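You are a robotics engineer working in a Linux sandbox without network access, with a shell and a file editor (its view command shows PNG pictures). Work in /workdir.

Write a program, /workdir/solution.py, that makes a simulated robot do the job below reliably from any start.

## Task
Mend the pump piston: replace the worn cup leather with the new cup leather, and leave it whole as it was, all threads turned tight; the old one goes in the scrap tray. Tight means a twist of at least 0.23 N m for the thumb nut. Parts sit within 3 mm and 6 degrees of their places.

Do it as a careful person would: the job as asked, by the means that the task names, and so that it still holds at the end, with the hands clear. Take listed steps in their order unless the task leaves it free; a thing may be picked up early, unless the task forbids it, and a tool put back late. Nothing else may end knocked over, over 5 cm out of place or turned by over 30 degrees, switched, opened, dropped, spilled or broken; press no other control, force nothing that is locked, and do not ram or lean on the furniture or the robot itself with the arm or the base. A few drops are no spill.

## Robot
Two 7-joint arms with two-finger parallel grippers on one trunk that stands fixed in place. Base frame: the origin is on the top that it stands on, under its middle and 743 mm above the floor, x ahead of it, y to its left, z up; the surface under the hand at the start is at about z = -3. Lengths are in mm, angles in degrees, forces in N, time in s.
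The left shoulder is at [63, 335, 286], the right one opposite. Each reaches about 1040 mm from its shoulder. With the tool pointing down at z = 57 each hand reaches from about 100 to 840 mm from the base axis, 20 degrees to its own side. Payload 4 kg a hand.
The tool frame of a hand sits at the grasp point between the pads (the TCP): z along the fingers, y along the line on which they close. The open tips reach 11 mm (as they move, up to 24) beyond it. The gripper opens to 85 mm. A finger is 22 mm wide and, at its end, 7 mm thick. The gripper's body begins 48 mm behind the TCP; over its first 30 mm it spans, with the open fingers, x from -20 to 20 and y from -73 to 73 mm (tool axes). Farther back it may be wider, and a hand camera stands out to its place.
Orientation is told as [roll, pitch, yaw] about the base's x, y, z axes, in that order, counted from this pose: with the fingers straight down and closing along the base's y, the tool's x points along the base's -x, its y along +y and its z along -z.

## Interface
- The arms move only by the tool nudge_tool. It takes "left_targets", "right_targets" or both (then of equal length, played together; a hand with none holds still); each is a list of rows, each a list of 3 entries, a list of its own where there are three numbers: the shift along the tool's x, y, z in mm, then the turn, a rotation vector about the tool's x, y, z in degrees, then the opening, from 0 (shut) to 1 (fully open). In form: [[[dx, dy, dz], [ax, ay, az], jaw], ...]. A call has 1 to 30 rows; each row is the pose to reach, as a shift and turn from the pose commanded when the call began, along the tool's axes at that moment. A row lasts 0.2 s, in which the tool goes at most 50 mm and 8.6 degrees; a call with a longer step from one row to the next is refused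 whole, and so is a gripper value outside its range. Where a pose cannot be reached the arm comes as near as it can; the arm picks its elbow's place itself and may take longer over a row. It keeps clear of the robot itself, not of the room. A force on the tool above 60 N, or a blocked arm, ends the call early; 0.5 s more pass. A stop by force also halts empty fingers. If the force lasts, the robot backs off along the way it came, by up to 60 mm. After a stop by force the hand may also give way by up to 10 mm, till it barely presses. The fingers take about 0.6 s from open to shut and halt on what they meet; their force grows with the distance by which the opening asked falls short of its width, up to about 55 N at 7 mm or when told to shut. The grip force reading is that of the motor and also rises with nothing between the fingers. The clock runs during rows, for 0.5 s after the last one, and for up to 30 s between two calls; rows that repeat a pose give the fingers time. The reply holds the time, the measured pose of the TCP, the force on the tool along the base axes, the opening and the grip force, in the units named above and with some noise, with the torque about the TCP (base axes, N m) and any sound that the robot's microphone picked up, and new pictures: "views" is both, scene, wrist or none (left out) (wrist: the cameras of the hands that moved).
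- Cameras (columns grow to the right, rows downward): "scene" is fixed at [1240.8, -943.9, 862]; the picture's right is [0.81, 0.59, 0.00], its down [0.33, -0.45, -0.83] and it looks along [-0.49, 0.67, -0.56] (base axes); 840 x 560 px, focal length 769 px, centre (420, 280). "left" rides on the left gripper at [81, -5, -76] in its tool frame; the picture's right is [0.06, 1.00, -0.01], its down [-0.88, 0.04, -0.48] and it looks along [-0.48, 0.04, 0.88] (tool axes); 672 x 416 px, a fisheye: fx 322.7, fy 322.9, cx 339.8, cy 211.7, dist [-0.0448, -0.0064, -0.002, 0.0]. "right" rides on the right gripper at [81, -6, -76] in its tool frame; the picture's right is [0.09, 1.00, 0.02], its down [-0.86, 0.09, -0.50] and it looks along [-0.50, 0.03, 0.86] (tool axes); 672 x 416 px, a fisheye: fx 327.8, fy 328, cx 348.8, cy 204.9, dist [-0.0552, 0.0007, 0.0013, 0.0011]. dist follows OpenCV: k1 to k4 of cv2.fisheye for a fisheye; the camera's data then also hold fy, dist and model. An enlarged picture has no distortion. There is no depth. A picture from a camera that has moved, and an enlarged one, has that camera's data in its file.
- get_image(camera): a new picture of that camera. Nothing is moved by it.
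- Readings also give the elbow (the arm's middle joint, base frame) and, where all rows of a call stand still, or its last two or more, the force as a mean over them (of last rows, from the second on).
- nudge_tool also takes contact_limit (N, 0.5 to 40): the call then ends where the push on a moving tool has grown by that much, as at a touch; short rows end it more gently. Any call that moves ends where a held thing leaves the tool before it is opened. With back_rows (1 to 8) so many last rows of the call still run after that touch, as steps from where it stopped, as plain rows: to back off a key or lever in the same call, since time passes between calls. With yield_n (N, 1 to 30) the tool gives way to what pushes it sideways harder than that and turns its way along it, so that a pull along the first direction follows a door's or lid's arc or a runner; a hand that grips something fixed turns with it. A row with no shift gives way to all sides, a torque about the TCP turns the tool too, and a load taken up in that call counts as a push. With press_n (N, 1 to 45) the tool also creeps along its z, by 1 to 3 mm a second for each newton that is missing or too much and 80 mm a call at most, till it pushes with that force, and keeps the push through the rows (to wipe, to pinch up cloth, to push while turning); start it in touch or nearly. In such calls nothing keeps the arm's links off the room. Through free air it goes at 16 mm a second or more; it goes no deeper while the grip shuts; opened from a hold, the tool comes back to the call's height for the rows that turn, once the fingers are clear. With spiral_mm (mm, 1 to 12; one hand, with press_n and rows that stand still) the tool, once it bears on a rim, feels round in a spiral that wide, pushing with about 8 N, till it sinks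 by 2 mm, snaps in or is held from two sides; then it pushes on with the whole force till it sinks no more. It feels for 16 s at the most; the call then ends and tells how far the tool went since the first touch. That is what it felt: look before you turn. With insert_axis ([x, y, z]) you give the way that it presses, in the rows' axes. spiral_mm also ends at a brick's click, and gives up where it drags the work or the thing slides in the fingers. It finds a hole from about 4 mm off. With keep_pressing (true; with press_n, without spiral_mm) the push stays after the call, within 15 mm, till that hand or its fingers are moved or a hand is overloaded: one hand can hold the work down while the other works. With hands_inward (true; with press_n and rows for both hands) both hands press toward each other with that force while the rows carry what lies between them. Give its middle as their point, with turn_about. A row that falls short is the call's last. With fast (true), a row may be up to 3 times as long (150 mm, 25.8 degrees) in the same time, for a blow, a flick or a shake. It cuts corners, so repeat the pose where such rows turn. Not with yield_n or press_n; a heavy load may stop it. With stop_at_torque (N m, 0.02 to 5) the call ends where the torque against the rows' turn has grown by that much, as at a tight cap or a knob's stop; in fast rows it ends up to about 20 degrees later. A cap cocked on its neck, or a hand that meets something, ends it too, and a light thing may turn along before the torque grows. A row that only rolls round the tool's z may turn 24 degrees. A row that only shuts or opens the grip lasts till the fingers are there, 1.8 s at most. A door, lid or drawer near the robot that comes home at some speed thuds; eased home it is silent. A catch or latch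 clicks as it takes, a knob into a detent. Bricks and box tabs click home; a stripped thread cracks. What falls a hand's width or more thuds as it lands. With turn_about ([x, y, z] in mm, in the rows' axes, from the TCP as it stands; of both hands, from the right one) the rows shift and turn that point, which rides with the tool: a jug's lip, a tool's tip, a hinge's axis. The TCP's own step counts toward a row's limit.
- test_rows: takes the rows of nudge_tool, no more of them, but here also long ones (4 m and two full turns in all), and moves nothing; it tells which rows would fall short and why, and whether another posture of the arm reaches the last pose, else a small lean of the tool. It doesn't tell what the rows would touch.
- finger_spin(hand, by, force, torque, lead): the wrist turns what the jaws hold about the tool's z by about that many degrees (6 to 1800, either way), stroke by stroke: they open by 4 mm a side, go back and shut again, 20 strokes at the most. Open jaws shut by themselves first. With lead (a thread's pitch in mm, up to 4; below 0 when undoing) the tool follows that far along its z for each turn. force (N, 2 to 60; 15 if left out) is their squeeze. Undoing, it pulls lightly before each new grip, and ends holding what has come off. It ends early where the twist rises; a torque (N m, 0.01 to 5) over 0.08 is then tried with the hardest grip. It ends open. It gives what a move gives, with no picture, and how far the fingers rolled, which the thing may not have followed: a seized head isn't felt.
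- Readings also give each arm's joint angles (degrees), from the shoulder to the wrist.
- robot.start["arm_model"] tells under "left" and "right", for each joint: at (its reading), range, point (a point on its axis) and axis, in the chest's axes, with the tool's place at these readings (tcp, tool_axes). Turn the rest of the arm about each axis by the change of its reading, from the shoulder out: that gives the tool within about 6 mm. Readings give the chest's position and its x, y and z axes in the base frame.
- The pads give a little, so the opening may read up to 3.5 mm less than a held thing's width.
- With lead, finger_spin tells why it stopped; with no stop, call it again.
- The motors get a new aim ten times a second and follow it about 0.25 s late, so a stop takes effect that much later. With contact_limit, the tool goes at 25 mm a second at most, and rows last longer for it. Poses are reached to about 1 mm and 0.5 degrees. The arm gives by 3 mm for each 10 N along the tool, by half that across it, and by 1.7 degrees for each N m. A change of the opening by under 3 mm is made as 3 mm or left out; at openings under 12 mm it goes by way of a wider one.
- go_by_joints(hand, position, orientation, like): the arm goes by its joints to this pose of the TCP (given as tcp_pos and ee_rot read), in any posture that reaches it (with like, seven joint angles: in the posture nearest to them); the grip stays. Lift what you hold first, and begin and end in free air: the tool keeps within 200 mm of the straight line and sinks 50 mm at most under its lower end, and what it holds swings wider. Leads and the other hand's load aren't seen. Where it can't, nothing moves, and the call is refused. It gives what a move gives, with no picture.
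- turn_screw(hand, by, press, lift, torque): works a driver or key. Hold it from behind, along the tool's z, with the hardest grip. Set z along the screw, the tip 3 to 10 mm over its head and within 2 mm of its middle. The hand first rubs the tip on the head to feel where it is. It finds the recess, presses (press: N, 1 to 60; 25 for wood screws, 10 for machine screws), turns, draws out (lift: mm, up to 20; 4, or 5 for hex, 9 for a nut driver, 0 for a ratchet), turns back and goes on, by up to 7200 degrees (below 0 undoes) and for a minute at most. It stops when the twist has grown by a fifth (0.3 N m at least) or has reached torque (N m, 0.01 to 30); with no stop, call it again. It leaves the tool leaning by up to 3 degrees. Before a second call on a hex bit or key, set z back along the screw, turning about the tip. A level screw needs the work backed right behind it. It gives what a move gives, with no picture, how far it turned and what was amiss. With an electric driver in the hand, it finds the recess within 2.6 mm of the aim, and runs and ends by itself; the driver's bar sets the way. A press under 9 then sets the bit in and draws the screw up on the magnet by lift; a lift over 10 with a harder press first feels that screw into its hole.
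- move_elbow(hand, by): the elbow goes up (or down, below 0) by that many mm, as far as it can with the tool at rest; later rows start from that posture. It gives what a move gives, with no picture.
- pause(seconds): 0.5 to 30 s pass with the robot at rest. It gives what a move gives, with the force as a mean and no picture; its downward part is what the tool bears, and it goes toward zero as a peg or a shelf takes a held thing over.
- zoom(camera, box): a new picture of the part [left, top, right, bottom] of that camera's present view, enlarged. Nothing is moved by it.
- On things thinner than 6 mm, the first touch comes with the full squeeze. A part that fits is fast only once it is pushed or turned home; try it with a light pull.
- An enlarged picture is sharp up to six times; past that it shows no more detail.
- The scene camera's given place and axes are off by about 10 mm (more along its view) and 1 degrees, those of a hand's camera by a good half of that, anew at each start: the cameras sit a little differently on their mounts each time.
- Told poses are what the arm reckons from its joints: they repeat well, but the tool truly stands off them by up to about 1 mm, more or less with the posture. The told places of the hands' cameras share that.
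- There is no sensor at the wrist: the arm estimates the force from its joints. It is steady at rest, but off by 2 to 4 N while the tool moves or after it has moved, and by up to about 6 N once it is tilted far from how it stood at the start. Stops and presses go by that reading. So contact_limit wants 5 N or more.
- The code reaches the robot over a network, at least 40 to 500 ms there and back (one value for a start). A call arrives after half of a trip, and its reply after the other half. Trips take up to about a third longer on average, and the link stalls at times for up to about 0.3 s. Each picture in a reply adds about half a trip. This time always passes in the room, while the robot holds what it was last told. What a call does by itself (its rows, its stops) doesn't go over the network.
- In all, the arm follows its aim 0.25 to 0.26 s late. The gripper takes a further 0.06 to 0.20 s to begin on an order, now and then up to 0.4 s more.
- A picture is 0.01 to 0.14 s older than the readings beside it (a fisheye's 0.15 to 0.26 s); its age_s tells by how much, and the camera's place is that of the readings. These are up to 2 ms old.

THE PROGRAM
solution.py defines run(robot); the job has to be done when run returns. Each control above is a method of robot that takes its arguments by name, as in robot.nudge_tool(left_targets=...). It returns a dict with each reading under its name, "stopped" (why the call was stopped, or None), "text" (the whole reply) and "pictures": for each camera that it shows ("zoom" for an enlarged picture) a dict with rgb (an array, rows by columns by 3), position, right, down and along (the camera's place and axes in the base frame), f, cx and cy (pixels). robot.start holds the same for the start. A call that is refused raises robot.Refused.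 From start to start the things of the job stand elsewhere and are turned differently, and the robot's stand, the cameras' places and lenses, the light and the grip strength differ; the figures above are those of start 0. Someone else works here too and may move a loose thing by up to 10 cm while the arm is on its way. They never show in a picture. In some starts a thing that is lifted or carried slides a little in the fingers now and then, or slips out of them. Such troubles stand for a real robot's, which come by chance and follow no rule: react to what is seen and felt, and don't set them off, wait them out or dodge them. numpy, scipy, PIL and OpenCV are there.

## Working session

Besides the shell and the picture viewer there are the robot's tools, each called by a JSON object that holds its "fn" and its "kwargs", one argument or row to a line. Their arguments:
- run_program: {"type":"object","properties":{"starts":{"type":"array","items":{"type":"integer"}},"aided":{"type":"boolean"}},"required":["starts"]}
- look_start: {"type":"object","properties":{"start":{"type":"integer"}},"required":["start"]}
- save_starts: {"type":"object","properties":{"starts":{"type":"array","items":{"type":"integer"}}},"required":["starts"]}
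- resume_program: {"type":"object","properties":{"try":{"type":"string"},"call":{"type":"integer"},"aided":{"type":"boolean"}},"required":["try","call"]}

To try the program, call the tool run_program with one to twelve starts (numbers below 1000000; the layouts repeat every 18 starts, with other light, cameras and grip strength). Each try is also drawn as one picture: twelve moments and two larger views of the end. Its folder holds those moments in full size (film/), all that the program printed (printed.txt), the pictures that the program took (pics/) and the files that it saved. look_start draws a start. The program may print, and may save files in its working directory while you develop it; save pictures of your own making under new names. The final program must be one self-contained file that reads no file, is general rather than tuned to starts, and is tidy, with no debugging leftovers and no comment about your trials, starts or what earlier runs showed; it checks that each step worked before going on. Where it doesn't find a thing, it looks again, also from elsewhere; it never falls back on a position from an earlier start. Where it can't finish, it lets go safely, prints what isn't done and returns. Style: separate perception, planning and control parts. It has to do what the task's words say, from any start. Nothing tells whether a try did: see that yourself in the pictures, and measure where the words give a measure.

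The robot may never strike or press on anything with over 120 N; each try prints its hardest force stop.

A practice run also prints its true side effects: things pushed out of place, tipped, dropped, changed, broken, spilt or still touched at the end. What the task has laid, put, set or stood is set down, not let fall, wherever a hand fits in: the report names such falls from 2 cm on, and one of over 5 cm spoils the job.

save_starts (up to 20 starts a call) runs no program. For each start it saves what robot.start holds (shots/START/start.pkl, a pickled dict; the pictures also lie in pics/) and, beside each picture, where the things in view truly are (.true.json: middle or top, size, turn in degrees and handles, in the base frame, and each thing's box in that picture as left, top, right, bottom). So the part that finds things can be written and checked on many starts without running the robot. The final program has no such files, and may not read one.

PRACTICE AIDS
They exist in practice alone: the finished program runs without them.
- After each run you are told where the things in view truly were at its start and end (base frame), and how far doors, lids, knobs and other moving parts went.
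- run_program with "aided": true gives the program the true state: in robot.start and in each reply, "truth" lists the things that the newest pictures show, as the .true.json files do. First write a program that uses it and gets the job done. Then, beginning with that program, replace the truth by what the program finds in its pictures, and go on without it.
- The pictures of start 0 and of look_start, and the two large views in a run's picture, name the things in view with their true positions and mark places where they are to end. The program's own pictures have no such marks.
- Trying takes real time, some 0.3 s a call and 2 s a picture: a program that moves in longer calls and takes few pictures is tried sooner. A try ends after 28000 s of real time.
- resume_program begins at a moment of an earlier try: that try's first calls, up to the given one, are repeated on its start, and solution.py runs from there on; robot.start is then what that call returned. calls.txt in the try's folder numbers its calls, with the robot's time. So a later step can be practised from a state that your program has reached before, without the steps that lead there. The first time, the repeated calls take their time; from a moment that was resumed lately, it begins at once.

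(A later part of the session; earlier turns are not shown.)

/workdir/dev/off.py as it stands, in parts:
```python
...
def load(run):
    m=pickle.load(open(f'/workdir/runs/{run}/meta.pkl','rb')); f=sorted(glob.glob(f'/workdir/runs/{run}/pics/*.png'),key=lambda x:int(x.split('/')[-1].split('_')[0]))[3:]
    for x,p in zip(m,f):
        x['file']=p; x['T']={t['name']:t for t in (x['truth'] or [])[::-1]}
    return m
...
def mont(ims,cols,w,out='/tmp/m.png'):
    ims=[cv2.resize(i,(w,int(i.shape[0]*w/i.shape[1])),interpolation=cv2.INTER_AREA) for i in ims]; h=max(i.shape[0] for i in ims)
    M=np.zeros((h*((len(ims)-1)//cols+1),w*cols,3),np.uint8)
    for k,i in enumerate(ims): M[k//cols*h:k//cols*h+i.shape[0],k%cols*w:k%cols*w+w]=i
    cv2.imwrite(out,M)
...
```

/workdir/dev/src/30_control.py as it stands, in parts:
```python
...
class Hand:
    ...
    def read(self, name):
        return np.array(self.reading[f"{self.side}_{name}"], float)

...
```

{"fn": "run_program", "kwargs": {
  "starts": [13,15],
  "aided": true
}}

```text
start 13: the program ran to its end; ended at 76 s after 33 calls; force stops 0; side effects: none; picture: runs/018_start13/film.png
truly, at the start (base frame, mm): new cup leather middle [284.0, -148.0, 8.0], turned 159.0 degrees; brass follower middle [144.0, -171.0, 42.0], turned 90.0 degrees; valve rubber middle [144.0, -171.0, 57.0], turned 90.0 degrees; valve weight middle [144.0, -171.0, 67.0], turned 90.0 degrees; valve cage middle [144.0, -171.0, 65.0], turned 90.0 degrees; thumb nut middle [144.0, -171.0, 103.0], turned -104.0 degrees; worn cup leather middle [144.0, -171.0, 35.0], turned 90.0 degrees; scrap tray top [122.0, 109.0, 4.0], turned 88.0 degrees; firebrick middle [389.0, -345.0, 11.0], turned 43.0 degrees
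truly, at the end (base frame, mm): new cup leather middle [284.0, -148.0, 8.0], turned 159.0 degrees; brass follower middle [144.0, -171.0, 42.0], turned 90.0 degrees; valve rubber middle [144.0, -171.0, 57.0], turned 90.0 degrees; valve cage middle [144.0, -171.0, 65.0], turned 90.0 degrees; thumb nut middle [144.0, -171.0, 103.0], turned -104.0 degrees; worn cup leather middle [144.0, -171.0, 35.0], turned 90.0 degrees; scrap tray top [122.0, 109.0, 4.0], turned 88.0 degrees; firebrick middle [389.0, -345.0, 11.0], turned 43.0 degrees; pump piston leaflet middle [-175.0, -338.0, 141.0], turned 75.0 degrees
71.1, 177.9] [0.2, 0.0, 99.6] F [0.0, 0.7, -0.6] T -0.26 w 85.2 0.0 j [74, 34, -11, 85, 6, 62, -5]  
  nudge_ 67.4 53 l [144.3, -171.4, 177.9] [0.2, 0.0, -160.4] F [-0.35, 1.15, -0.28] T -0.27 w 85.2 0.0 j [90, 34, 15, 86, -10, 62, -92]  
  nudge_ 69.0 54 l [144.3, -171.1, 137.9] [0.2, 0.0, -160.4] F [-1.51, 0.97, 0.47] T -0.04 w 85.2 0.1 j [89, 36, 14, 89, -10, 56, -91]  
#seen [ 142.1 -170.2    6.1]
  nudge_ 70.4 56 l [144.3, -170.4, 177.5] [0.0, 0.0, -160.4] F [-0.9, 0.9, -0.9] T -0.12 w 85.2 0.0 j [90, 34, 15, 86, -9, 62, -92]  
#cal [ 2.4 -2.5  5.9  0.5 -0.2 -0.4] Piston(foot=array([ 145. , -170.7,    0.6]), scale=np.float64(0.9839579127105764), slack=np.float64(2.283704551390679)) [96.0, 111.0] [0.0, 16.0]
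  nudge_ 76.1 61 l [154.9, -228.7, 324.4] [-0.3, -0.3, 115.1] F [-1.7, 0.5, 1.5] T -0.07 w 85.2 0.1 j [80, 37, -2, 50, 1, 93, -16]  ['left hand out of reach, approached as far as the arm can: row 20 (row 20: the arm would meet the other arm; short by 6.0 mm and 8.0 degrees)']
............................................................................................................................................................................................................................................................................................................................................................................................................................................................................................................................................................................................................................................................................................................................................................................................................................................................................................................................................................................................................................................................................................................................................................................................................................................................................................................................................................................................................................................................................................................................................................

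start 15: the program ran to its end; ended at 80 s after 36 calls; force stops 0; side effects: none; picture: runs/018_start15/film.png
truly, at the start (base frame, mm): new cup leather middle [577.0, 54.0, 8.0], turned 7.0 degrees; brass follower middle [528.0, -41.0, 42.0], turned 4.0 degrees; valve rubber middle [528.0, -41.0, 57.0], turned 4.0 degrees; valve cage middle [528.0, -41.0, 65.0], turned 4.0 degrees; thumb nut middle [528.0, -41.0, 103.0], turned 42.0 degrees; worn cup leather middle [528.0, -41.0, 35.0], turned 4.0 degrees; scrap tray top [703.0, -133.0, 3.0], turned 133.0 degrees; firebrick middle [393.0, -236.0, 11.0], turned 32.0 degrees; pump piston leaflet middle [409.0, 195.0, 132.0], turned 0.0 degrees; scrap tray middle [703.0, -133.0, 11.0], turned 133.0 degrees
truly, at the end (base frame, mm): new cup leather middle [577.0, 54.0, 8.0], turned 7.0 degrees; brass follower middle [528.0, -41.0, 42.0], turned 4.0 degrees; valve rubber middle [528.0, -41.0, 57.0], turned 4.0 degrees; valve cage middle [528.0, -41.0, 65.0], turned 4.0 degrees; thumb nut middle [528.0, -41.0, 103.0], turned 42.0 degrees; worn cup leather middle [528.0, -41.0, 35.0], turned 4.0 degrees; scrap tray top [703.0, -133.0, 3.0], turned 133.0 degrees; pump piston leaflet middle [409.0, 195.0, 132.0], turned 0.0 degrees; scrap tray middle [703.0, -133.0, 11.0], turned 133.0 degrees; firebrick middle [393.0, -236.0, 11.0], turned 32.0 degrees; tallow crock middle [746.0, 414.0, 30.0], turned 5.0 degrees
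 131.0] [-0.1, -0.2, -148.6] F [-0.49, -0.37, 1.56] T 0.1 w 85.0 0.1 j [41, 42, 18, 79, -14, 61, 10]  
#seen [523.6 -47.4  -5. ]
  nudge_ 64.8 56 r [529.0, -42.3, 171.6] [-0.1, 0.1, -148.6] F [0.3, -1.0, 0.9] T 0.11 w 85.0 0.1 j [41, 39, 18, 76, -12, 66, 9]  
  nudge_ 69.8 59 r [529.0, -42.3, 170.7] [0.1, -0.1, 111.5] F [-1.39, -1.49, 1.77] T 0.15 w 85.0 0.1 j [54, 44, 43, 77, -30, 71, -78]  
  nudge_ 71.4 60 r [529.1, -42.8, 130.7] [0.1, -0.1, 111.5] F [-0.17, -0.14, 1.8] T 0.23 w 85.0 0.0 j [54, 46, 42, 80, -32, 66, -76]  
#seen [523.6 -36.4  -5.1]
  nudge_ 72.9 62 r [529.2, -42.5, 171.8] [0.0, 0.0, 111.5] F [0.1, 0.4, 1.5] T 0.07 w 85.0 0.1 j [54, 44, 43, 77, -30, 71, -78]  
#cal [-1.5 -2.6 -8.   0.2 -0.4  0.1] Piston(foot=array([528.7, -42.1,   1.5]), scale=np.float64(0.9884414426100473), slack=np.float64(1.197959578907744)) [96.0, 110.0] [0.0, 16.0]
  nudge_ 79.9 67 r [587.1, -6.8, 300.3] [0.1, 0.1, -148.3] F [-0.09, -2.0, 2.86] T 0.14 w 85.0 0.0 j [39, 47, 23, 38, -17, 97, 7]  
.........................................................................................................................................................................................................................................................................................................................................................................................................................................................................................................................................................................................................................................................................................................................................................................................................................................................................................................................................................................................................................................................................................................................................................................................................................................................................................................................................................................................................................................................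...................................................................................................
```

```bash
cd /workdir && for s in 13 15; do grep -v "^\.\.\." runs/018_start$s/printed.txt | sed 's/ F \[.*\] T.* j / j /' | cut -c1-220; done
```

```text
  nudge_ 5.0 3 r [488.7, -448.4, 370.1] [0.2, 0.1, 150.0] j [4, 19, 29, 74, -9, 90, -6]  
  nudge_ 6.0 4 r [494.1, -446.6, 369.6] [0.3, -0.1, 164.9] j [2, 19, 26, 73, -8, 90, 7]  
  go_by_ 8.0 5 r [495.0, -446.9, 370.0] [-0.2, -0.1, 165.2] j [-14, 19, 2, 72, -1, 89, 1]  
  nudge_ 12.9 8 l [501.3, 272.0, 370.2] [0.3, -0.1, 150.1] j [31, 20, 37, 74, -12, 90, 34]  
  nudge_ 14.3 9 l [510.4, 329.7, 370.9] [0.1, -0.1, 180.0] j [27, 22, 43, 73, -14, 91, 13]  
  go_by_ 17.0 11 l [509.6, 330.3, 370.0] [-0.1, -0.1, -179.7] j [0, 19, 0, 72, 0, 89, 0]  
#guess [ 152.8 -175.2   -4. ] [144.0, -171.0, 103.0] left
#gap 15.302457290850429
#gap 18.010957145887467
#gap 60.0
  nudge_ 26.2 19 l [232.0, -230.8, 369.9] [-0.2, 0.2, 145.0] j [70, 43, -12, 32, 9, 106, -41]  
  nudge_ 27.6 20 l [232.3, -230.6, 370.4] [-0.1, 0.1, 145.0] j [70, 43, -12, 32, 8, 105, -41]  
#seen [ 135.9 -164.    -8.3]
#gap 60.0
  nudge_ 33.5 26 l [207.6, -93.1, 369.9] [0.2, -0.3, -124.7] j [73, 18, 4, 73, -1, 89, -125]  
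#seen [ 137.4 -179.1   -8.3]
#cal [ 3.5 -0.5 -1.5  0.6 -0.4 -0.4] Piston(foot=array([ 144.5, -171. ,    3.4]), scale=np.float64(0.9997662009717292), slack=np.float64(1.8131230406918994))
  nudge_ 40.0 32 l [172.8, -139.7, 370.0] [0.0, 0.0, 90.7] j [62, 26, -25, 64, 11, 92, 5]  
  nudge_ 45.0 35 l [143.7, -170.8, 177.8] [0.0, 0.1, -10.4] j [56, 41, -43, 84, 29, 67, 87]  
  nudge_ 46.5 36 l [143.9, -170.9, 137.7] [0.0, 0.1, -10.4] j [56, 44, -42, 87, 31, 62, 85]  
#seen [ 147.3 -172.6    6.5]
  nudge_ 48.0 39 l [144.3, -170.2, 178.3] [0.0, 0.1, -10.4] j [56, 41, -43, 84, 29, 67, 87]  
  nudge_ 51.8 41 l [159.1, -166.1, 171.9] [-0.1, 40.0, 19.3] j [27, 53, -55, 87, 1, 57, 92]  
  nudge_ 53.4 42 l [159.3, -165.1, 132.1] [-0.1, 40.0, 19.3] j [28, 57, -53, 89, 3, 53, 94]  
#seen [ 150.9 -170.5    1.4]
  nudge_ 54.8 44 l [160.2, -165.9, 172.6] [-0.2, 39.9, 19.3] j [27, 53, -55, 87, 1, 57, 92]  
  nudge_ 59.4 47 l [144.2, -171.0, 177.8] [-0.2, 0.0, 99.6] j [74, 34, -10, 85, 7, 62, -5]  
  nudge_ 60.9 48 l [143.9, -171.3, 137.8] [-0.3, 0.0, 99.6] j [74, 37, -10, 88, 7, 56, -6]  
#seen [ 146.4 -167.6    6.3]
  nudge_ 62.4 50 l [144.3, -171.1, 177.9] [0.2, 0.0, 99.6] j [74, 34, -11, 85, 6, 62, -5]  
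  nudge_ 67.4 53 l [144.3, -171.4, 177.9] [0.2, 0.0, -160.4] j [90, 34, 15, 86, -10, 62, -92]  
  nudge_ 69.0 54 l [144.3, -171.1, 137.9] [0.2, 0.0, -160.4] j [89, 36, 14, 89, -10, 56, -91]  
#seen [ 142.1 -170.2    6.1]
  nudge_ 70.4 56 l [144.3, -170.4, 177.5] [0.0, 0.0, -160.4] j [90, 34, 15, 86, -9, 62, -92]  
#cal [ 2.4 -2.5  5.9  0.5 -0.2 -0.4] Piston(foot=array([ 145. , -170.7,    0.6]), scale=np.float64(0.9839579127105764), slack=np.float64(2.283704551390679)) [96.0, 111.0] [0.0, 16.0]
  nudge_ 76.1 61 l [154.9, -228.7, 324.4] [-0.3, -0.3, 115.1] j [80, 37, -2, 50, 1, 93, -16]  ['left hand out of reach, approached as far as the arm can: row 20 (row 20: the arm would meet the other arm; short by 6.0 mm 
  nudge_ 5.2 3 r [496.9, -390.4, 370.1] [-0.1, 0.3, -150.0] j [-24, 19, -23, 73, 7, 89, 32]  
  nudge_ 7.0 4 r [494.0, -446.0, 369.7] [-0.1, 0.0, 164.8] j [-25, 20, -15, 72, 5, 89, -4]  
  nudge_ 12.0 7 l [478.2, 290.7, 370.1] [0.1, -0.1, 144.1] j [6, 15, 1, 78, 0, 88, 31]  
  nudge_ 13.6 8 l [509.5, 330.5, 369.5] [-0.1, -0.2, -179.9] j [5, 19, 8, 72, -3, 89, 2]  
#guess [549.4 -27.6  -4. ] [528.0, -41.0, 103.0] right
#gap 60.0
  nudge_ 23.2 19 r [526.6, -123.6, 369.3] [-0.1, 0.1, 76.6] j [22, 28, -3, 58, 2, 94, -128]  
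#seen [527.3 -28.7 -21.9]
#gap 60.0
  nudge_ 29.0 24 r [591.4, -76.4, 369.5] [0.1, 0.0, 166.7] j [21, 44, -18, 31, 13, 106, -43]  
#seen [515.3 -42.6 -21.5]
#gap 60.0
  nudge_ 34.5 30 r [524.2, 31.5, 370.3] [0.0, 0.0, -103.1] j [30, 45, -32, 31, 24, 107, 31]  
#seen [530.7 -56.4 -21.9]
#gap 60.0
  nudge_ 39.9 35 r [452.4, -4.5, 369.6] [0.1, -0.1, -13.5] j [15, 36, -54, 57, 29, 98, 108]  
#seen [543.7 -42.3 -22.1]
#cal [ 0.2 -3.7 -8.1  0.2 -0.7  0.9] Piston(foot=array([529.1, -42.6,  -3.1]), scale=np.float64(0.9972802829519019), slack=np.float64(1.379616688599088))
  move_e 43.4 40 r [452.3, -4.6, 369.8] [0.0, -0.1, -13.5] j [29, 29, -20, 58, 10, 94, 120]  ['right hand out of reach, approached as far as the arm can: row 1']
  nudge_ 47.2 42 r [529.2, -42.7, 171.0] [0.0, 0.1, -38.2] j [24, 40, -13, 75, 9, 66, 104]  
  nudge_ 48.8 43 r [529.5, -42.6, 131.1] [0.0, 0.1, -38.2] j [24, 43, -13, 78, 10, 60, 103]  
#seen [535.9 -44.4  -5.6]
  nudge_ 50.3 45 r [528.8, -42.1, 170.6] [0.0, 0.1, -38.2] j [25, 40, -12, 76, 8, 66, 104]  
  nudge_ 54.1 48 r [534.8, -57.7, 165.7] [0.0, 39.9, -68.5] j [-4, 48, -24, 79, -25, 64, 111]  
  nudge_ 55.7 49 r [535.4, -57.6, 125.2] [0.0, 39.9, -68.4] j [-4, 51, -24, 81, -24, 60, 113]  
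#seen [531.  -42.3 -10.1]
  nudge_ 57.1 51 r [534.8, -57.6, 165.7] [0.1, 39.9, -68.4] j [-4, 48, -24, 80, -24, 64, 110]  
  nudge_ 61.7 53 r [528.8, -42.7, 170.7] [-0.1, -0.2, -148.6] j [42, 40, 19, 76, -13, 66, 10]  
  nudge_ 63.3 54 r [529.3, -42.0, 131.0] [-0.1, -0.2, -148.6] j [41, 42, 18, 79, -14, 61, 10]  
#seen [523.6 -47.4  -5. ]
  nudge_ 64.8 56 r [529.0, -42.3, 171.6] [-0.1, 0.1, -148.6] j [41, 39, 18, 76, -12, 66, 9]  
  nudge_ 69.8 59 r [529.0, -42.3, 170.7] [0.1, -0.1, 111.5] j [54, 44, 43, 77, -30, 71, -78]  
  nudge_ 71.4 60 r [529.1, -42.8, 130.7] [0.1, -0.1, 111.5] j [54, 46, 42, 80, -32, 66, -76]  
#seen [523.6 -36.4  -5.1]
  nudge_ 72.9 62 r [529.2, -42.5, 171.8] [0.0, 0.0, 111.5] j [54, 44, 43, 77, -30, 71, -78]  
#cal [-1.5 -2.6 -8.   0.2 -0.4  0.1] Piston(foot=array([528.7, -42.1,   1.5]), scale=np.float64(0.9884414426100473), slack=np.float64(1.197959578907744)) [96.0, 110.0] [0.0, 16.0]
  nudge_ 79.9 67 r [587.1, -6.8, 300.3] [0.1, 0.1, -148.3] j [39, 47, 23, 38, -17, 97, 7]  
```

{"fn": "run_program", "kwargs": {
  "starts": [2,3,6,7,12],
  "aided": true
}}

```text
start 2: the program ran to its end; ended at 90 s after 36 calls; force stops 0; side effects: none; picture: runs/019_start2/film.png
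truly, at the start (base frame, mm): new cup leather middle [596.0, 9.0, 3.0], turned 48.0 degrees; brass follower middle [557.0, -72.0, 40.0], turned 6.0 degrees; valve rubber middle [557.0, -72.0, 56.0], turned 6.0 degrees; valve cage middle [557.0, -72.0, 64.0], turned 6.0 degrees; thumb nut middle [557.0, -72.0, 106.0], turned 31.0 degrees; worn cup leather middle [557.0, -72.0, 32.0], turned 6.0 degrees; scrap tray top [842.0, -25.0, -1.0], turned -3.0 degrees; firebrick middle [406.0, -310.0, 6.0], turned 43.0 degrees; pump piston leaflet middle [473.0, 214.0, 125.0], turned 2.0 degrees
truly, at the end (base frame, mm): new cup leather middle [596.0, 9.0, 3.0], turned 48.0 degrees; brass follower middle [557.0, -72.0, 40.0], turned 6.0 degrees; valve rubber middle [557.0, -72.0, 56.0], turned 6.0 degrees; valve cage middle [557.0, -72.0, 64.0], turned 6.0 degrees; thumb nut middle [557.0, -72.0, 106.0], turned 31.0 degrees; worn cup leather middle [557.0, -72.0, 32.0], turned 6.0 degrees; scrap tray top [842.0, -25.0, -1.0], turned -3.0 degrees; pump piston leaflet middle [473.0, 214.0, 125.0], turned 2.0 degrees; scrap tray middle [842.0, -25.0, 7.0], turned -3.0 degrees; tallow crock middle [774.0, 399.0, 26.0], turned -2.0 degrees
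.1, 0.0, -152.8] F [0.02, -0.58, -0.81] T 0.32 w 85.2 0.1 j [34, 43, 13, 77, -10, 62, 8]  
#seen [558.2 -71.1  -2.2]
  nudge_ 73.1 64 r [556.8, -72.2, 174.2] [-0.1, 0.1, -152.8] F [-0.4, -1.2, -1.2] T -0.03 w 85.2 0.1 j [34, 40, 14, 74, -10, 67, 7]  
  nudge_ 78.3 68 r [556.8, -72.1, 174.1] [0.1, 0.3, 107.4] F [-1.19, -0.99, -0.24] T 0.02 w 85.2 0.1 j [47, 44, 38, 74, -26, 71, -81]  
  nudge_ 80.1 70 r [556.1, -72.3, 134.5] [-0.2, 0.0, 107.4] F [1.43, -0.73, 0.84] T 0.17 w 85.2 0.1 j [47, 46, 36, 78, -28, 65, -80]  
#seen [558.2 -74.1  -2.3]
  nudge_ 82.0 72 r [556.5, -72.4, 174.6] [-0.3, 0.0, 107.4] F [-0.1, -0.8, -1.7] T -0.11 w 85.2 0.1 j [47, 43, 37, 75, -26, 70, -81]  
#cal [ 0.9  2.5 -0.2  0.2 -0.   0.8] Piston(foot=array([556.7, -72.4,  -4.9]), scale=np.float64(1.054309712915072), slack=np.float64(2.907481631399581)) [99.0, 114.0] [-5.0, 12.0]
  nudge_ 89.0 78 r [620.6, -39.5, 299.7] [0.1, -0.1, -152.4] F [-0.88, -1.79, 0.05] T 0.06 w 85.2 0.0 j [32, 50, 17, 31, -13, 100, 5]  
.........................................................................................................................................................................................................................................................................................................................................................................................................................................................................................................................................................................................................................................................................................................................................................................................................................................................................................................................................................................................................................................................................................................................................................................................................................................................................................................................................................................................................................................................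...................................................................................................

start 3: the program ran to its end; ended at 85 s after 37 calls; force stops 0; side effects: none; picture: runs/019_start3/film.png
truly, at the start (base frame, mm): new cup leather middle [456.0, 5.0, 3.0], turned -131.0 degrees; brass follower middle [348.0, -98.0, 40.0], turned -5.0 degrees; valve rubber middle [348.0, -98.0, 57.0], turned -5.0 degrees; valve weight middle [348.0, -98.0, 68.0], turned -5.0 degrees; valve cage middle [348.0, -98.0, 66.0], turned -5.0 degrees; thumb nut middle [348.0, -98.0, 106.0], turned -5.0 degrees; worn cup leather middle [348.0, -98.0, 32.0], turned -5.0 degrees; scrap tray top [591.0, -106.0, -2.0], turned -82.0 degrees; pump piston leaflet middle [386.0, 212.0, 125.0], turned 12.0 degrees; firebrick middle [209.0, -239.0, 5.0], turned 32.0 degrees; scrap tray middle [591.0, -106.0, 8.0], turned -82.0 degrees; tallow crock middle [656.0, 362.0, 24.0], turned -33.0 degrees
truly, at the end (base frame, mm): new cup leather middle [456.0, 5.0, 3.0], turned -131.0 degrees; brass follower middle [348.0, -98.0, 40.0], turned -5.0 degrees; valve rubber middle [348.0, -98.0, 57.0], turned -5.0 degrees; valve weight middle [348.0, -98.0, 68.0], turned -5.0 degrees; valve cage middle [348.0, -98.0, 66.0], turned -5.0 degrees; thumb nut middle [348.0, -98.0, 106.0], turned -5.0 degrees; worn cup leather middle [348.0, -98.0, 32.0], turned -5.0 degrees; scrap tray top [591.0, -106.0, -2.0], turned -82.0 degrees; pump piston leaflet middle [386.0, 212.0, 125.0], turned 12.0 degrees; scrap tray middle [591.0, -106.0, 8.0], turned -82.0 degrees; tallow crock middle [656.0, 362.0, 24.0], turned -33.0 degrees; firebrick middle [209.0, -239.0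, 5.0], turned 32.0 degrees; pump barrel middle [808.0, 330.0, 75.0], turned 40.0 degrees
] [0.0, -0.1, -141.0] F [-0.07, 0.48, -0.33] T 0.13 w 85.1 0.1 j [39, 24, 0, 116, 0, 40, 0]  
#seen [346.1 -95.5 -15.3]
  nudge_ 69.8 64 r [347.7, -97.7, 161.0] [0.0, 0.0, -141.0] F [-0.6, 0.5, 0.0] T 0.07 w 85.1 0.1 j [39, 19, 0, 113, 0, 47, 0]  
  nudge_ 74.8 68 r [347.9, -97.8, 160.9] [-0.4, -0.2, 118.9] F [0.29, -0.81, -0.06] T 0.11 w 85.1 0.0 j [56, 19, 22, 114, -10, 48, -89]  
  nudge_ 76.3 69 r [347.8, -97.7, 120.8] [-0.2, -0.1, 118.9] F [1.36, 0.26, -0.15] T 0.13 w 85.1 0.0 j [54, 24, 21, 117, -13, 41, -87]  
#seen [350.5 -96.4 -15.6]
  nudge_ 77.8 71 r [347.5, -97.9, 161.1] [-0.3, -0.1, 119.0] F [0.1, 1.3, -0.2] T 0.13 w 85.1 0.0 j [56, 19, 22, 114, -10, 48, -89]  
#cal [ 1.8  3.3  0.9 -0.2  0.7  0.4] Piston(foot=array([347.9, -98. ,  -5.4]), scale=np.float64(1.092169441848697), slack=np.float64(-0.17451409300327558)) [98.0, 114.0] [-6.0, 12.0]
  nudge_ 84.6 77 r [404.6, -53.0, 300.2] [-0.1, -0.3, -141.3] F [-1.22, 0.64, 0.23] T 0.16 w 85.1 0.0 j [45, 19, 9, 85, -3, 77, 3]  
...............................................................................................................................................................................................................................................................................................................................................................................................................................................................................................................................................................................................................................................................................................................................................................................................................................................................................................................................................................................................................................................................................................................................................................................................................................................................................................................................................................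.............................................................................................................................................................................................

start 6: the program ran to its end; ended at 97 s after 37 calls; force stops 0; side effects: none; picture: runs/019_start6/film.png
truly, at the start (base frame, mm): new cup leather middle [337.0, 26.0, 5.0], turned -64.0 degrees; brass follower middle [440.0, -13.0, 42.0], turned 6.0 degrees; valve rubber middle [440.0, -13.0, 59.0], turned 6.0 degrees; valve weight middle [440.0, -13.0, 70.0], turned 6.0 degrees; valve cage middle [440.0, -13.0, 68.0], turned 6.0 degrees; thumb nut middle [440.0, -13.0, 109.0], turned 157.0 degrees; worn cup leather middle [440.0, -13.0, 34.0], turned 6.0 degrees; scrap tray top [586.0, 77.0, 0.0], turned -131.0 degrees; pump piston leaflet middle [358.0, 234.0, 122.0], turned 5.0 degrees; firebrick middle [302.0, -274.0, 7.0], turned 56.0 degrees; scrap tray middle [586.0, 77.0, 9.0], turned -131.0 degrees
truly, at the end (base frame, mm): new cup leather middle [337.0, 26.0, 5.0], turned -64.0 degrees; brass follower middle [440.0, -13.0, 42.0], turned 6.0 degrees; valve rubber middle [440.0, -13.0, 59.0], turned 6.0 degrees; valve weight middle [440.0, -13.0, 70.0], turned 6.0 degrees; valve cage middle [440.0, -13.0, 68.0], turned 6.0 degrees; thumb nut middle [440.0, -13.0, 109.0], turned 157.0 degrees; worn cup leather middle [440.0, -13.0, 34.0], turned 6.0 degrees; scrap tray top [586.0, 77.0, 0.0], turned -131.0 degrees; scrap tray middle [586.0, 77.0, 9.0], turned -131.0 degrees; pump piston leaflet middle [358.0, 234.0, 122.0], turned 5.0 degrees; firebrick middle [302.0, -274.0, 7.0], turned 56.0 degrees
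9] [0.1, 0.0, 137.9] F [1.23, 0.17, -0.56] T -0.16 w 85.2 0.0 j [37, 38, -8, 88, 6, 54, -5]  
#seen [442.3 -10.4  -2.5]
  nudge_ 80.7 72 l [440.2, -12.4, 166.2] [0.1, 0.1, 137.9] F [2.1, -1.4, -2.6] T -0.14 w 85.2 0.1 j [37, 35, -9, 85, 6, 60, -4]  
  nudge_ 85.9 75 l [440.7, -12.7, 165.9] [0.2, -0.2, -122.3] F [2.39, 0.28, -0.9] T -0.15 w 85.2 0.1 j [52, 35, 17, 86, -11, 61, -90]  
  nudge_ 87.6 76 l [440.4, -11.9, 125.7] [-0.2, 0.1, -121.9] F [2.81, 0.89, -0.24] T -0.22 w 85.2 0.1 j [52, 38, 16, 88, -12, 55, -90]  
#seen [437.5 -12.   -2.8]
  nudge_ 89.5 79 l [440.5, -12.8, 165.8] [-0.2, 0.1, -122.0] F [2.1, -1.4, -1.2] T -0.27 w 85.2 0.1 j [52, 35, 17, 85, -11, 61, -91]  
#cal [ 2.6 -1.7 -2.8 -0.4  0.1 -0.8] Piston(foot=array([440.6, -13.1,  -4.6]), scale=np.float64(1.1046049038513588), slack=np.float64(0.5455217793194399)) [101.0, 117.0] [-4.0, 14.0]
  nudge_ 96.5 85 l [493.5, -60.3, 299.9] [0.0, -0.2, 138.4] F [2.69, -0.74, 0.38] T 0.01 w 85.2 0.1 j [40, 40, -4, 50, 3, 90, -2]  
.........................................................................................................................................................................................................................................................................................................................................................................................................................................................................................................................................................................................................................................................................................................................................................................................................................................................................................................................................................................................................................................................................................................................................................................................................................................................................................................................................................................................................................................................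...................................................................................................

start 7: the program ran to its end; ended at 85 s after 37 calls; force stops 0; side effects: none; picture: runs/019_start7/film.png
truly, at the start (base frame, mm): new cup leather middle [687.0, -202.0, 6.0], turned 24.0 degrees; brass follower middle [594.0, -41.0, 44.0], turned 6.0 degrees; valve rubber middle [594.0, -41.0, 61.0], turned 6.0 degrees; valve weight middle [594.0, -41.0, 72.0], turned 6.0 degrees; valve cage middle [594.0, -41.0, 70.0], turned 6.0 degrees; thumb nut middle [594.0, -41.0, 113.0], turned 157.0 degrees; worn cup leather middle [594.0, -41.0, 36.0], turned 6.0 degrees; scrap tray top [879.0, 28.0, 1.0], turned 20.0 degrees; pump piston leaflet middle [572.0, 191.0, 121.0], turned 1.0 degrees; firebrick middle [432.0, -188.0, 8.0], turned 18.0 degrees
truly, at the end (base frame, mm): new cup leather middle [687.0, -202.0, 6.0], turned 24.0 degrees; brass follower middle [594.0, -41.0, 44.0], turned 6.0 degrees; valve rubber middle [594.0, -41.0, 61.0], turned 6.0 degrees; valve weight middle [594.0, -41.0, 72.0], turned 6.0 degrees; valve cage middle [594.0, -41.0, 70.0], turned 6.0 degrees; thumb nut middle [594.0, -41.0, 113.0], turned 157.0 degrees; worn cup leather middle [594.0, -41.0, 36.0], turned 6.0 degrees; scrap tray top [879.0, 28.0, 1.0], turned 20.0 degrees; pump piston leaflet middle [572.0, 191.0, 121.0], turned 1.0 degrees; scrap tray middle [879.0, 28.0, 10.0], turned 20.0 degrees; firebrick middle [432.0, -188.0, 8.0], turned 18.0 degrees
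.2, 0.0, -151.7] F [-0.92, 0.7, -0.01] T 0.16 w 85.2 0.0 j [41, 51, 28, 65, -22, 70, 14]  
#seen [592.3 -37.6  -5.4]
  nudge_ 69.5 65 r [594.4, -40.7, 170.6] [0.2, 0.1, -151.7] F [-1.8, 0.7, 0.2] T -0.11 w 85.2 0.0 j [42, 49, 30, 61, -22, 75, 13]  
  nudge_ 74.5 68 r [594.1, -40.5, 170.7] [-0.2, -0.1, 108.6] F [-0.93, 1.17, 0.52] T 0.04 w 85.2 0.1 j [49, 53, 50, 62, -38, 80, -78]  
  nudge_ 76.1 69 r [594.6, -41.1, 130.6] [0.0, -0.1, 108.5] F [-1.46, 0.05, 1.82] T 0.12 w 85.2 0.2 j [50, 55, 50, 65, -41, 76, -76]  
#seen [597.6 -39.2  -5.9]
  nudge_ 77.7 71 r [594.1, -40.9, 171.4] [-0.1, -0.1, 108.5] F [-0.5, 0.6, -0.1] T -0.07 w 85.2 0.1 j [49, 53, 50, 62, -39, 81, -77]  
#cal [ 2.1  1.2 -4.7 -0.6  0.5 -0.7] Piston(foot=array([594.2, -40.7,  -2.5]), scale=np.float64(1.105969110055688), slack=np.float64(2.1960717145326814)) [105.0, 121.0] [-3.0, 15.0]
  nudge_ 84.5 77 r [630.3, -21.6, 300.1] [-0.1, -0.2, -151.7] F [-1.31, 0.46, 0.37] T 0.07 w 85.2 0.0 j [33, 56, 32, 19, -28, 108, 6]  
.........................................................................................................................................................................................................................................................................................................................................................................................................................................................................................................................................................................................................................................................................................................................................................................................................................................................................................................................................................................................................................................................................................................................................................................................................................................................................................................................................................................................................................................................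...................................................................................................

start 12: the program ran to its end; ended at 92 s after 38 calls; force stops 0; side effects: none; picture: runs/019_start12/film.png
truly, at the start (base frame, mm): new cup leather middle [633.0, -147.0, 8.0], turned -161.0 degrees; brass follower middle [583.0, -35.0, 44.0], turned 4.0 degrees; valve rubber middle [583.0, -35.0, 60.0], turned 4.0 degrees; valve weight middle [583.0, -35.0, 70.0], turned 4.0 degrees; valve cage middle [583.0, -35.0, 68.0], turned 4.0 degrees; thumb nut middle [583.0, -35.0, 107.0], turned 169.0 degrees; worn cup leather middle [583.0, -35.0, 36.0], turned 4.0 degrees; scrap tray top [896.0, 30.0, 4.0], turned -10.0 degrees; pump piston leaflet middle [391.0, 187.0, 129.0], turned 14.0 degrees; firebrick middle [386.0, -284.0, 11.0], turned -14.0 degrees
truly, at the end (base frame, mm): new cup leather middle [633.0, -147.0, 8.0], turned -161.0 degrees; brass follower middle [583.0, -35.0, 44.0], turned 4.0 degrees; valve rubber middle [583.0, -35.0, 60.0], turned 4.0 degrees; valve weight middle [583.0, -35.0, 70.0], turned 4.0 degrees; valve cage middle [583.0, -35.0, 68.0], turned 4.0 degrees; thumb nut middle [583.0, -35.0, 107.0], turned 169.0 degrees; worn cup leather middle [583.0, -35.0, 36.0], turned 4.0 degrees; scrap tray top [896.0, 30.0, 4.0], turned -10.0 degrees; pump piston leaflet middle [391.0, 187.0, 129.0], turned 14.0 degrees; scrap tray middle [896.0, 30.0, 13.0], turned -10.0 degrees
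0.1, 0.0, -150.5] F [-1.33, 0.55, 0.69] T -0.03 w 85.1 0.1 j [32, 47, 5, 66, -4, 67, 3]  
#seen [593.2 -32.2   8.7]
  nudge_ 75.3 67 r [582.3, -35.1, 178.9] [-0.1, 0.1, -150.5] F [-2.1, 0.2, -1.3] T -0.04 w 85.1 0.1 j [32, 45, 7, 62, -5, 73, 3]  
  nudge_ 80.4 70 r [582.5, -35.3, 179.7] [0.0, -0.1, 109.5] F [-0.87, -0.92, -0.15] T -0.03 w 85.1 0.1 j [42, 47, 29, 63, -21, 75, -87]  
  nudge_ 82.2 71 r [582.7, -35.3, 139.0] [0.0, -0.1, 109.5] F [-0.62, -1.38, 2.08] T -0.07 w 85.1 0.0 j [42, 49, 28, 66, -22, 70, -86]  
#seen [583.6 -45.4   8.8]
  nudge_ 84.0 74 r [583.0, -35.2, 179.1] [-0.1, -0.1, 109.5] F [0.6, -0.1, -0.5] T -0.05 w 85.1 0.1 j [42, 47, 28, 63, -21, 75, -87]  
#cal [-1.1  5.3 10.  -0.2 -0.5  0.8] Piston(foot=array([582.8, -34.9,   0.1]), scale=np.float64(1.0441964032474575), slack=np.float64(0.5283955551934374)) [100.0, 115.0] [0.0, 17.0]
  nudge_ 91.0 80 r [626.1, -10.3, 300.1] [0.0, 0.0, -150.6] F [0.4, -0.71, 0.07] T -0.03 w 85.1 0.0 j [31, 56, 13, 19, -11, 106, 2]  
.........................................................................................................................................................................................................................................................................................................................................................................................................................................................................................................................................................................................................................................................................................................................................................................................................................................................................................................................................................................................................................................................................................................................................................................................................................................................................................................................................................................................................................................................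...................................................................................................
```

```bash
cd /workdir && for s in 2 3 6 7 12; do grep  "#cal\|#skip\|#no\|None\|reach\|stopped" runs/019_start$s/printed.txt | grep -v move_e| cut -c1-220; done; cat > /tmp/v.py <<'E'
exec(open('/workdir/dev/off.py').read())
ims=[]
for run in ['018_start13','018_start15','019_start2','019_start3','019_start12']:
    X=[x for x in load(run) if x['tag'] in('survey','glance') and x['kind']!='zoom']
    ims+=[cv2.imread(x['file']) for x in (X+X)[:4]]
mont(ims,4,490)
E
python /tmp/v.py
```

```text
#cal [ 0.8  2.   1.8  0.2 -0.   0.4] Piston(foot=array([556.4, -72.3,  -6.1]), scale=np.float64(1.0531711015449197), slack=np.float64(2.66368944386317))
#cal [ 0.9  2.5 -0.2  0.2 -0.   0.8] Piston(foot=array([556.7, -72.4,  -4.9]), scale=np.float64(1.054309712915072), slack=np.float64(2.907481631399581)) [99.0, 114.0] [-5.0, 12.0]
#cal [ 2.4 -5.   0.2 -0.2  0.7  0.2] Piston(foot=array([347.7, -97.8, -28.9]), scale=np.float64(1.1412653373604216), slack=np.float64(-0.25426992027712864))
#cal [ 1.8  3.3  0.9 -0.2  0.7  0.4] Piston(foot=array([347.9, -98. ,  -5.4]), scale=np.float64(1.092169441848697), slack=np.float64(-0.17451409300327558)) [98.0, 114.0] [-6.0, 12.0]
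#cal [  4.3 -10.1  17.   -0.5  -0.1  -0.3] Piston(foot=array([440.5, -12.6, -18. ]), scale=np.float64(1.0850608240371467), slack=np.float64(0.4472943610911791))
#cal [ 2.6 -1.7 -2.8 -0.4  0.1 -0.8] Piston(foot=array([440.6, -13.1,  -4.6]), scale=np.float64(1.1046049038513588), slack=np.float64(0.5455217793194399)) [101.0, 117.0] [-4.0, 14.0]
#cal [ 3.  -5.5  5.7 -0.6  0.5 -0.7] Piston(foot=array([594.3, -40.7, -15.7]), scale=np.float64(1.1080024863111095), slack=np.float64(2.020207475302799))
#cal [ 2.1  1.2 -4.7 -0.6  0.5 -0.7] Piston(foot=array([594.2, -40.7,  -2.5]), scale=np.float64(1.105969110055688), slack=np.float64(2.1960717145326814)) [105.0, 121.0] [-3.0, 15.0]
#cal [ 0.2  6.4 11.2  0.  -0.7  0.9] Piston(foot=array([582.7, -35.2,   0.6]), scale=np.float64(1.0388420770430526), slack=np.float64(0.5497684257229224))
#cal [-1.1  5.3 10.  -0.2 -0.5  0.8] Piston(foot=array([582.8, -34.9,   0.1]), scale=np.float64(1.0441964032474575), slack=np.float64(0.5283955551934374)) [100.0, 115.0] [0.0, 17.0]
```

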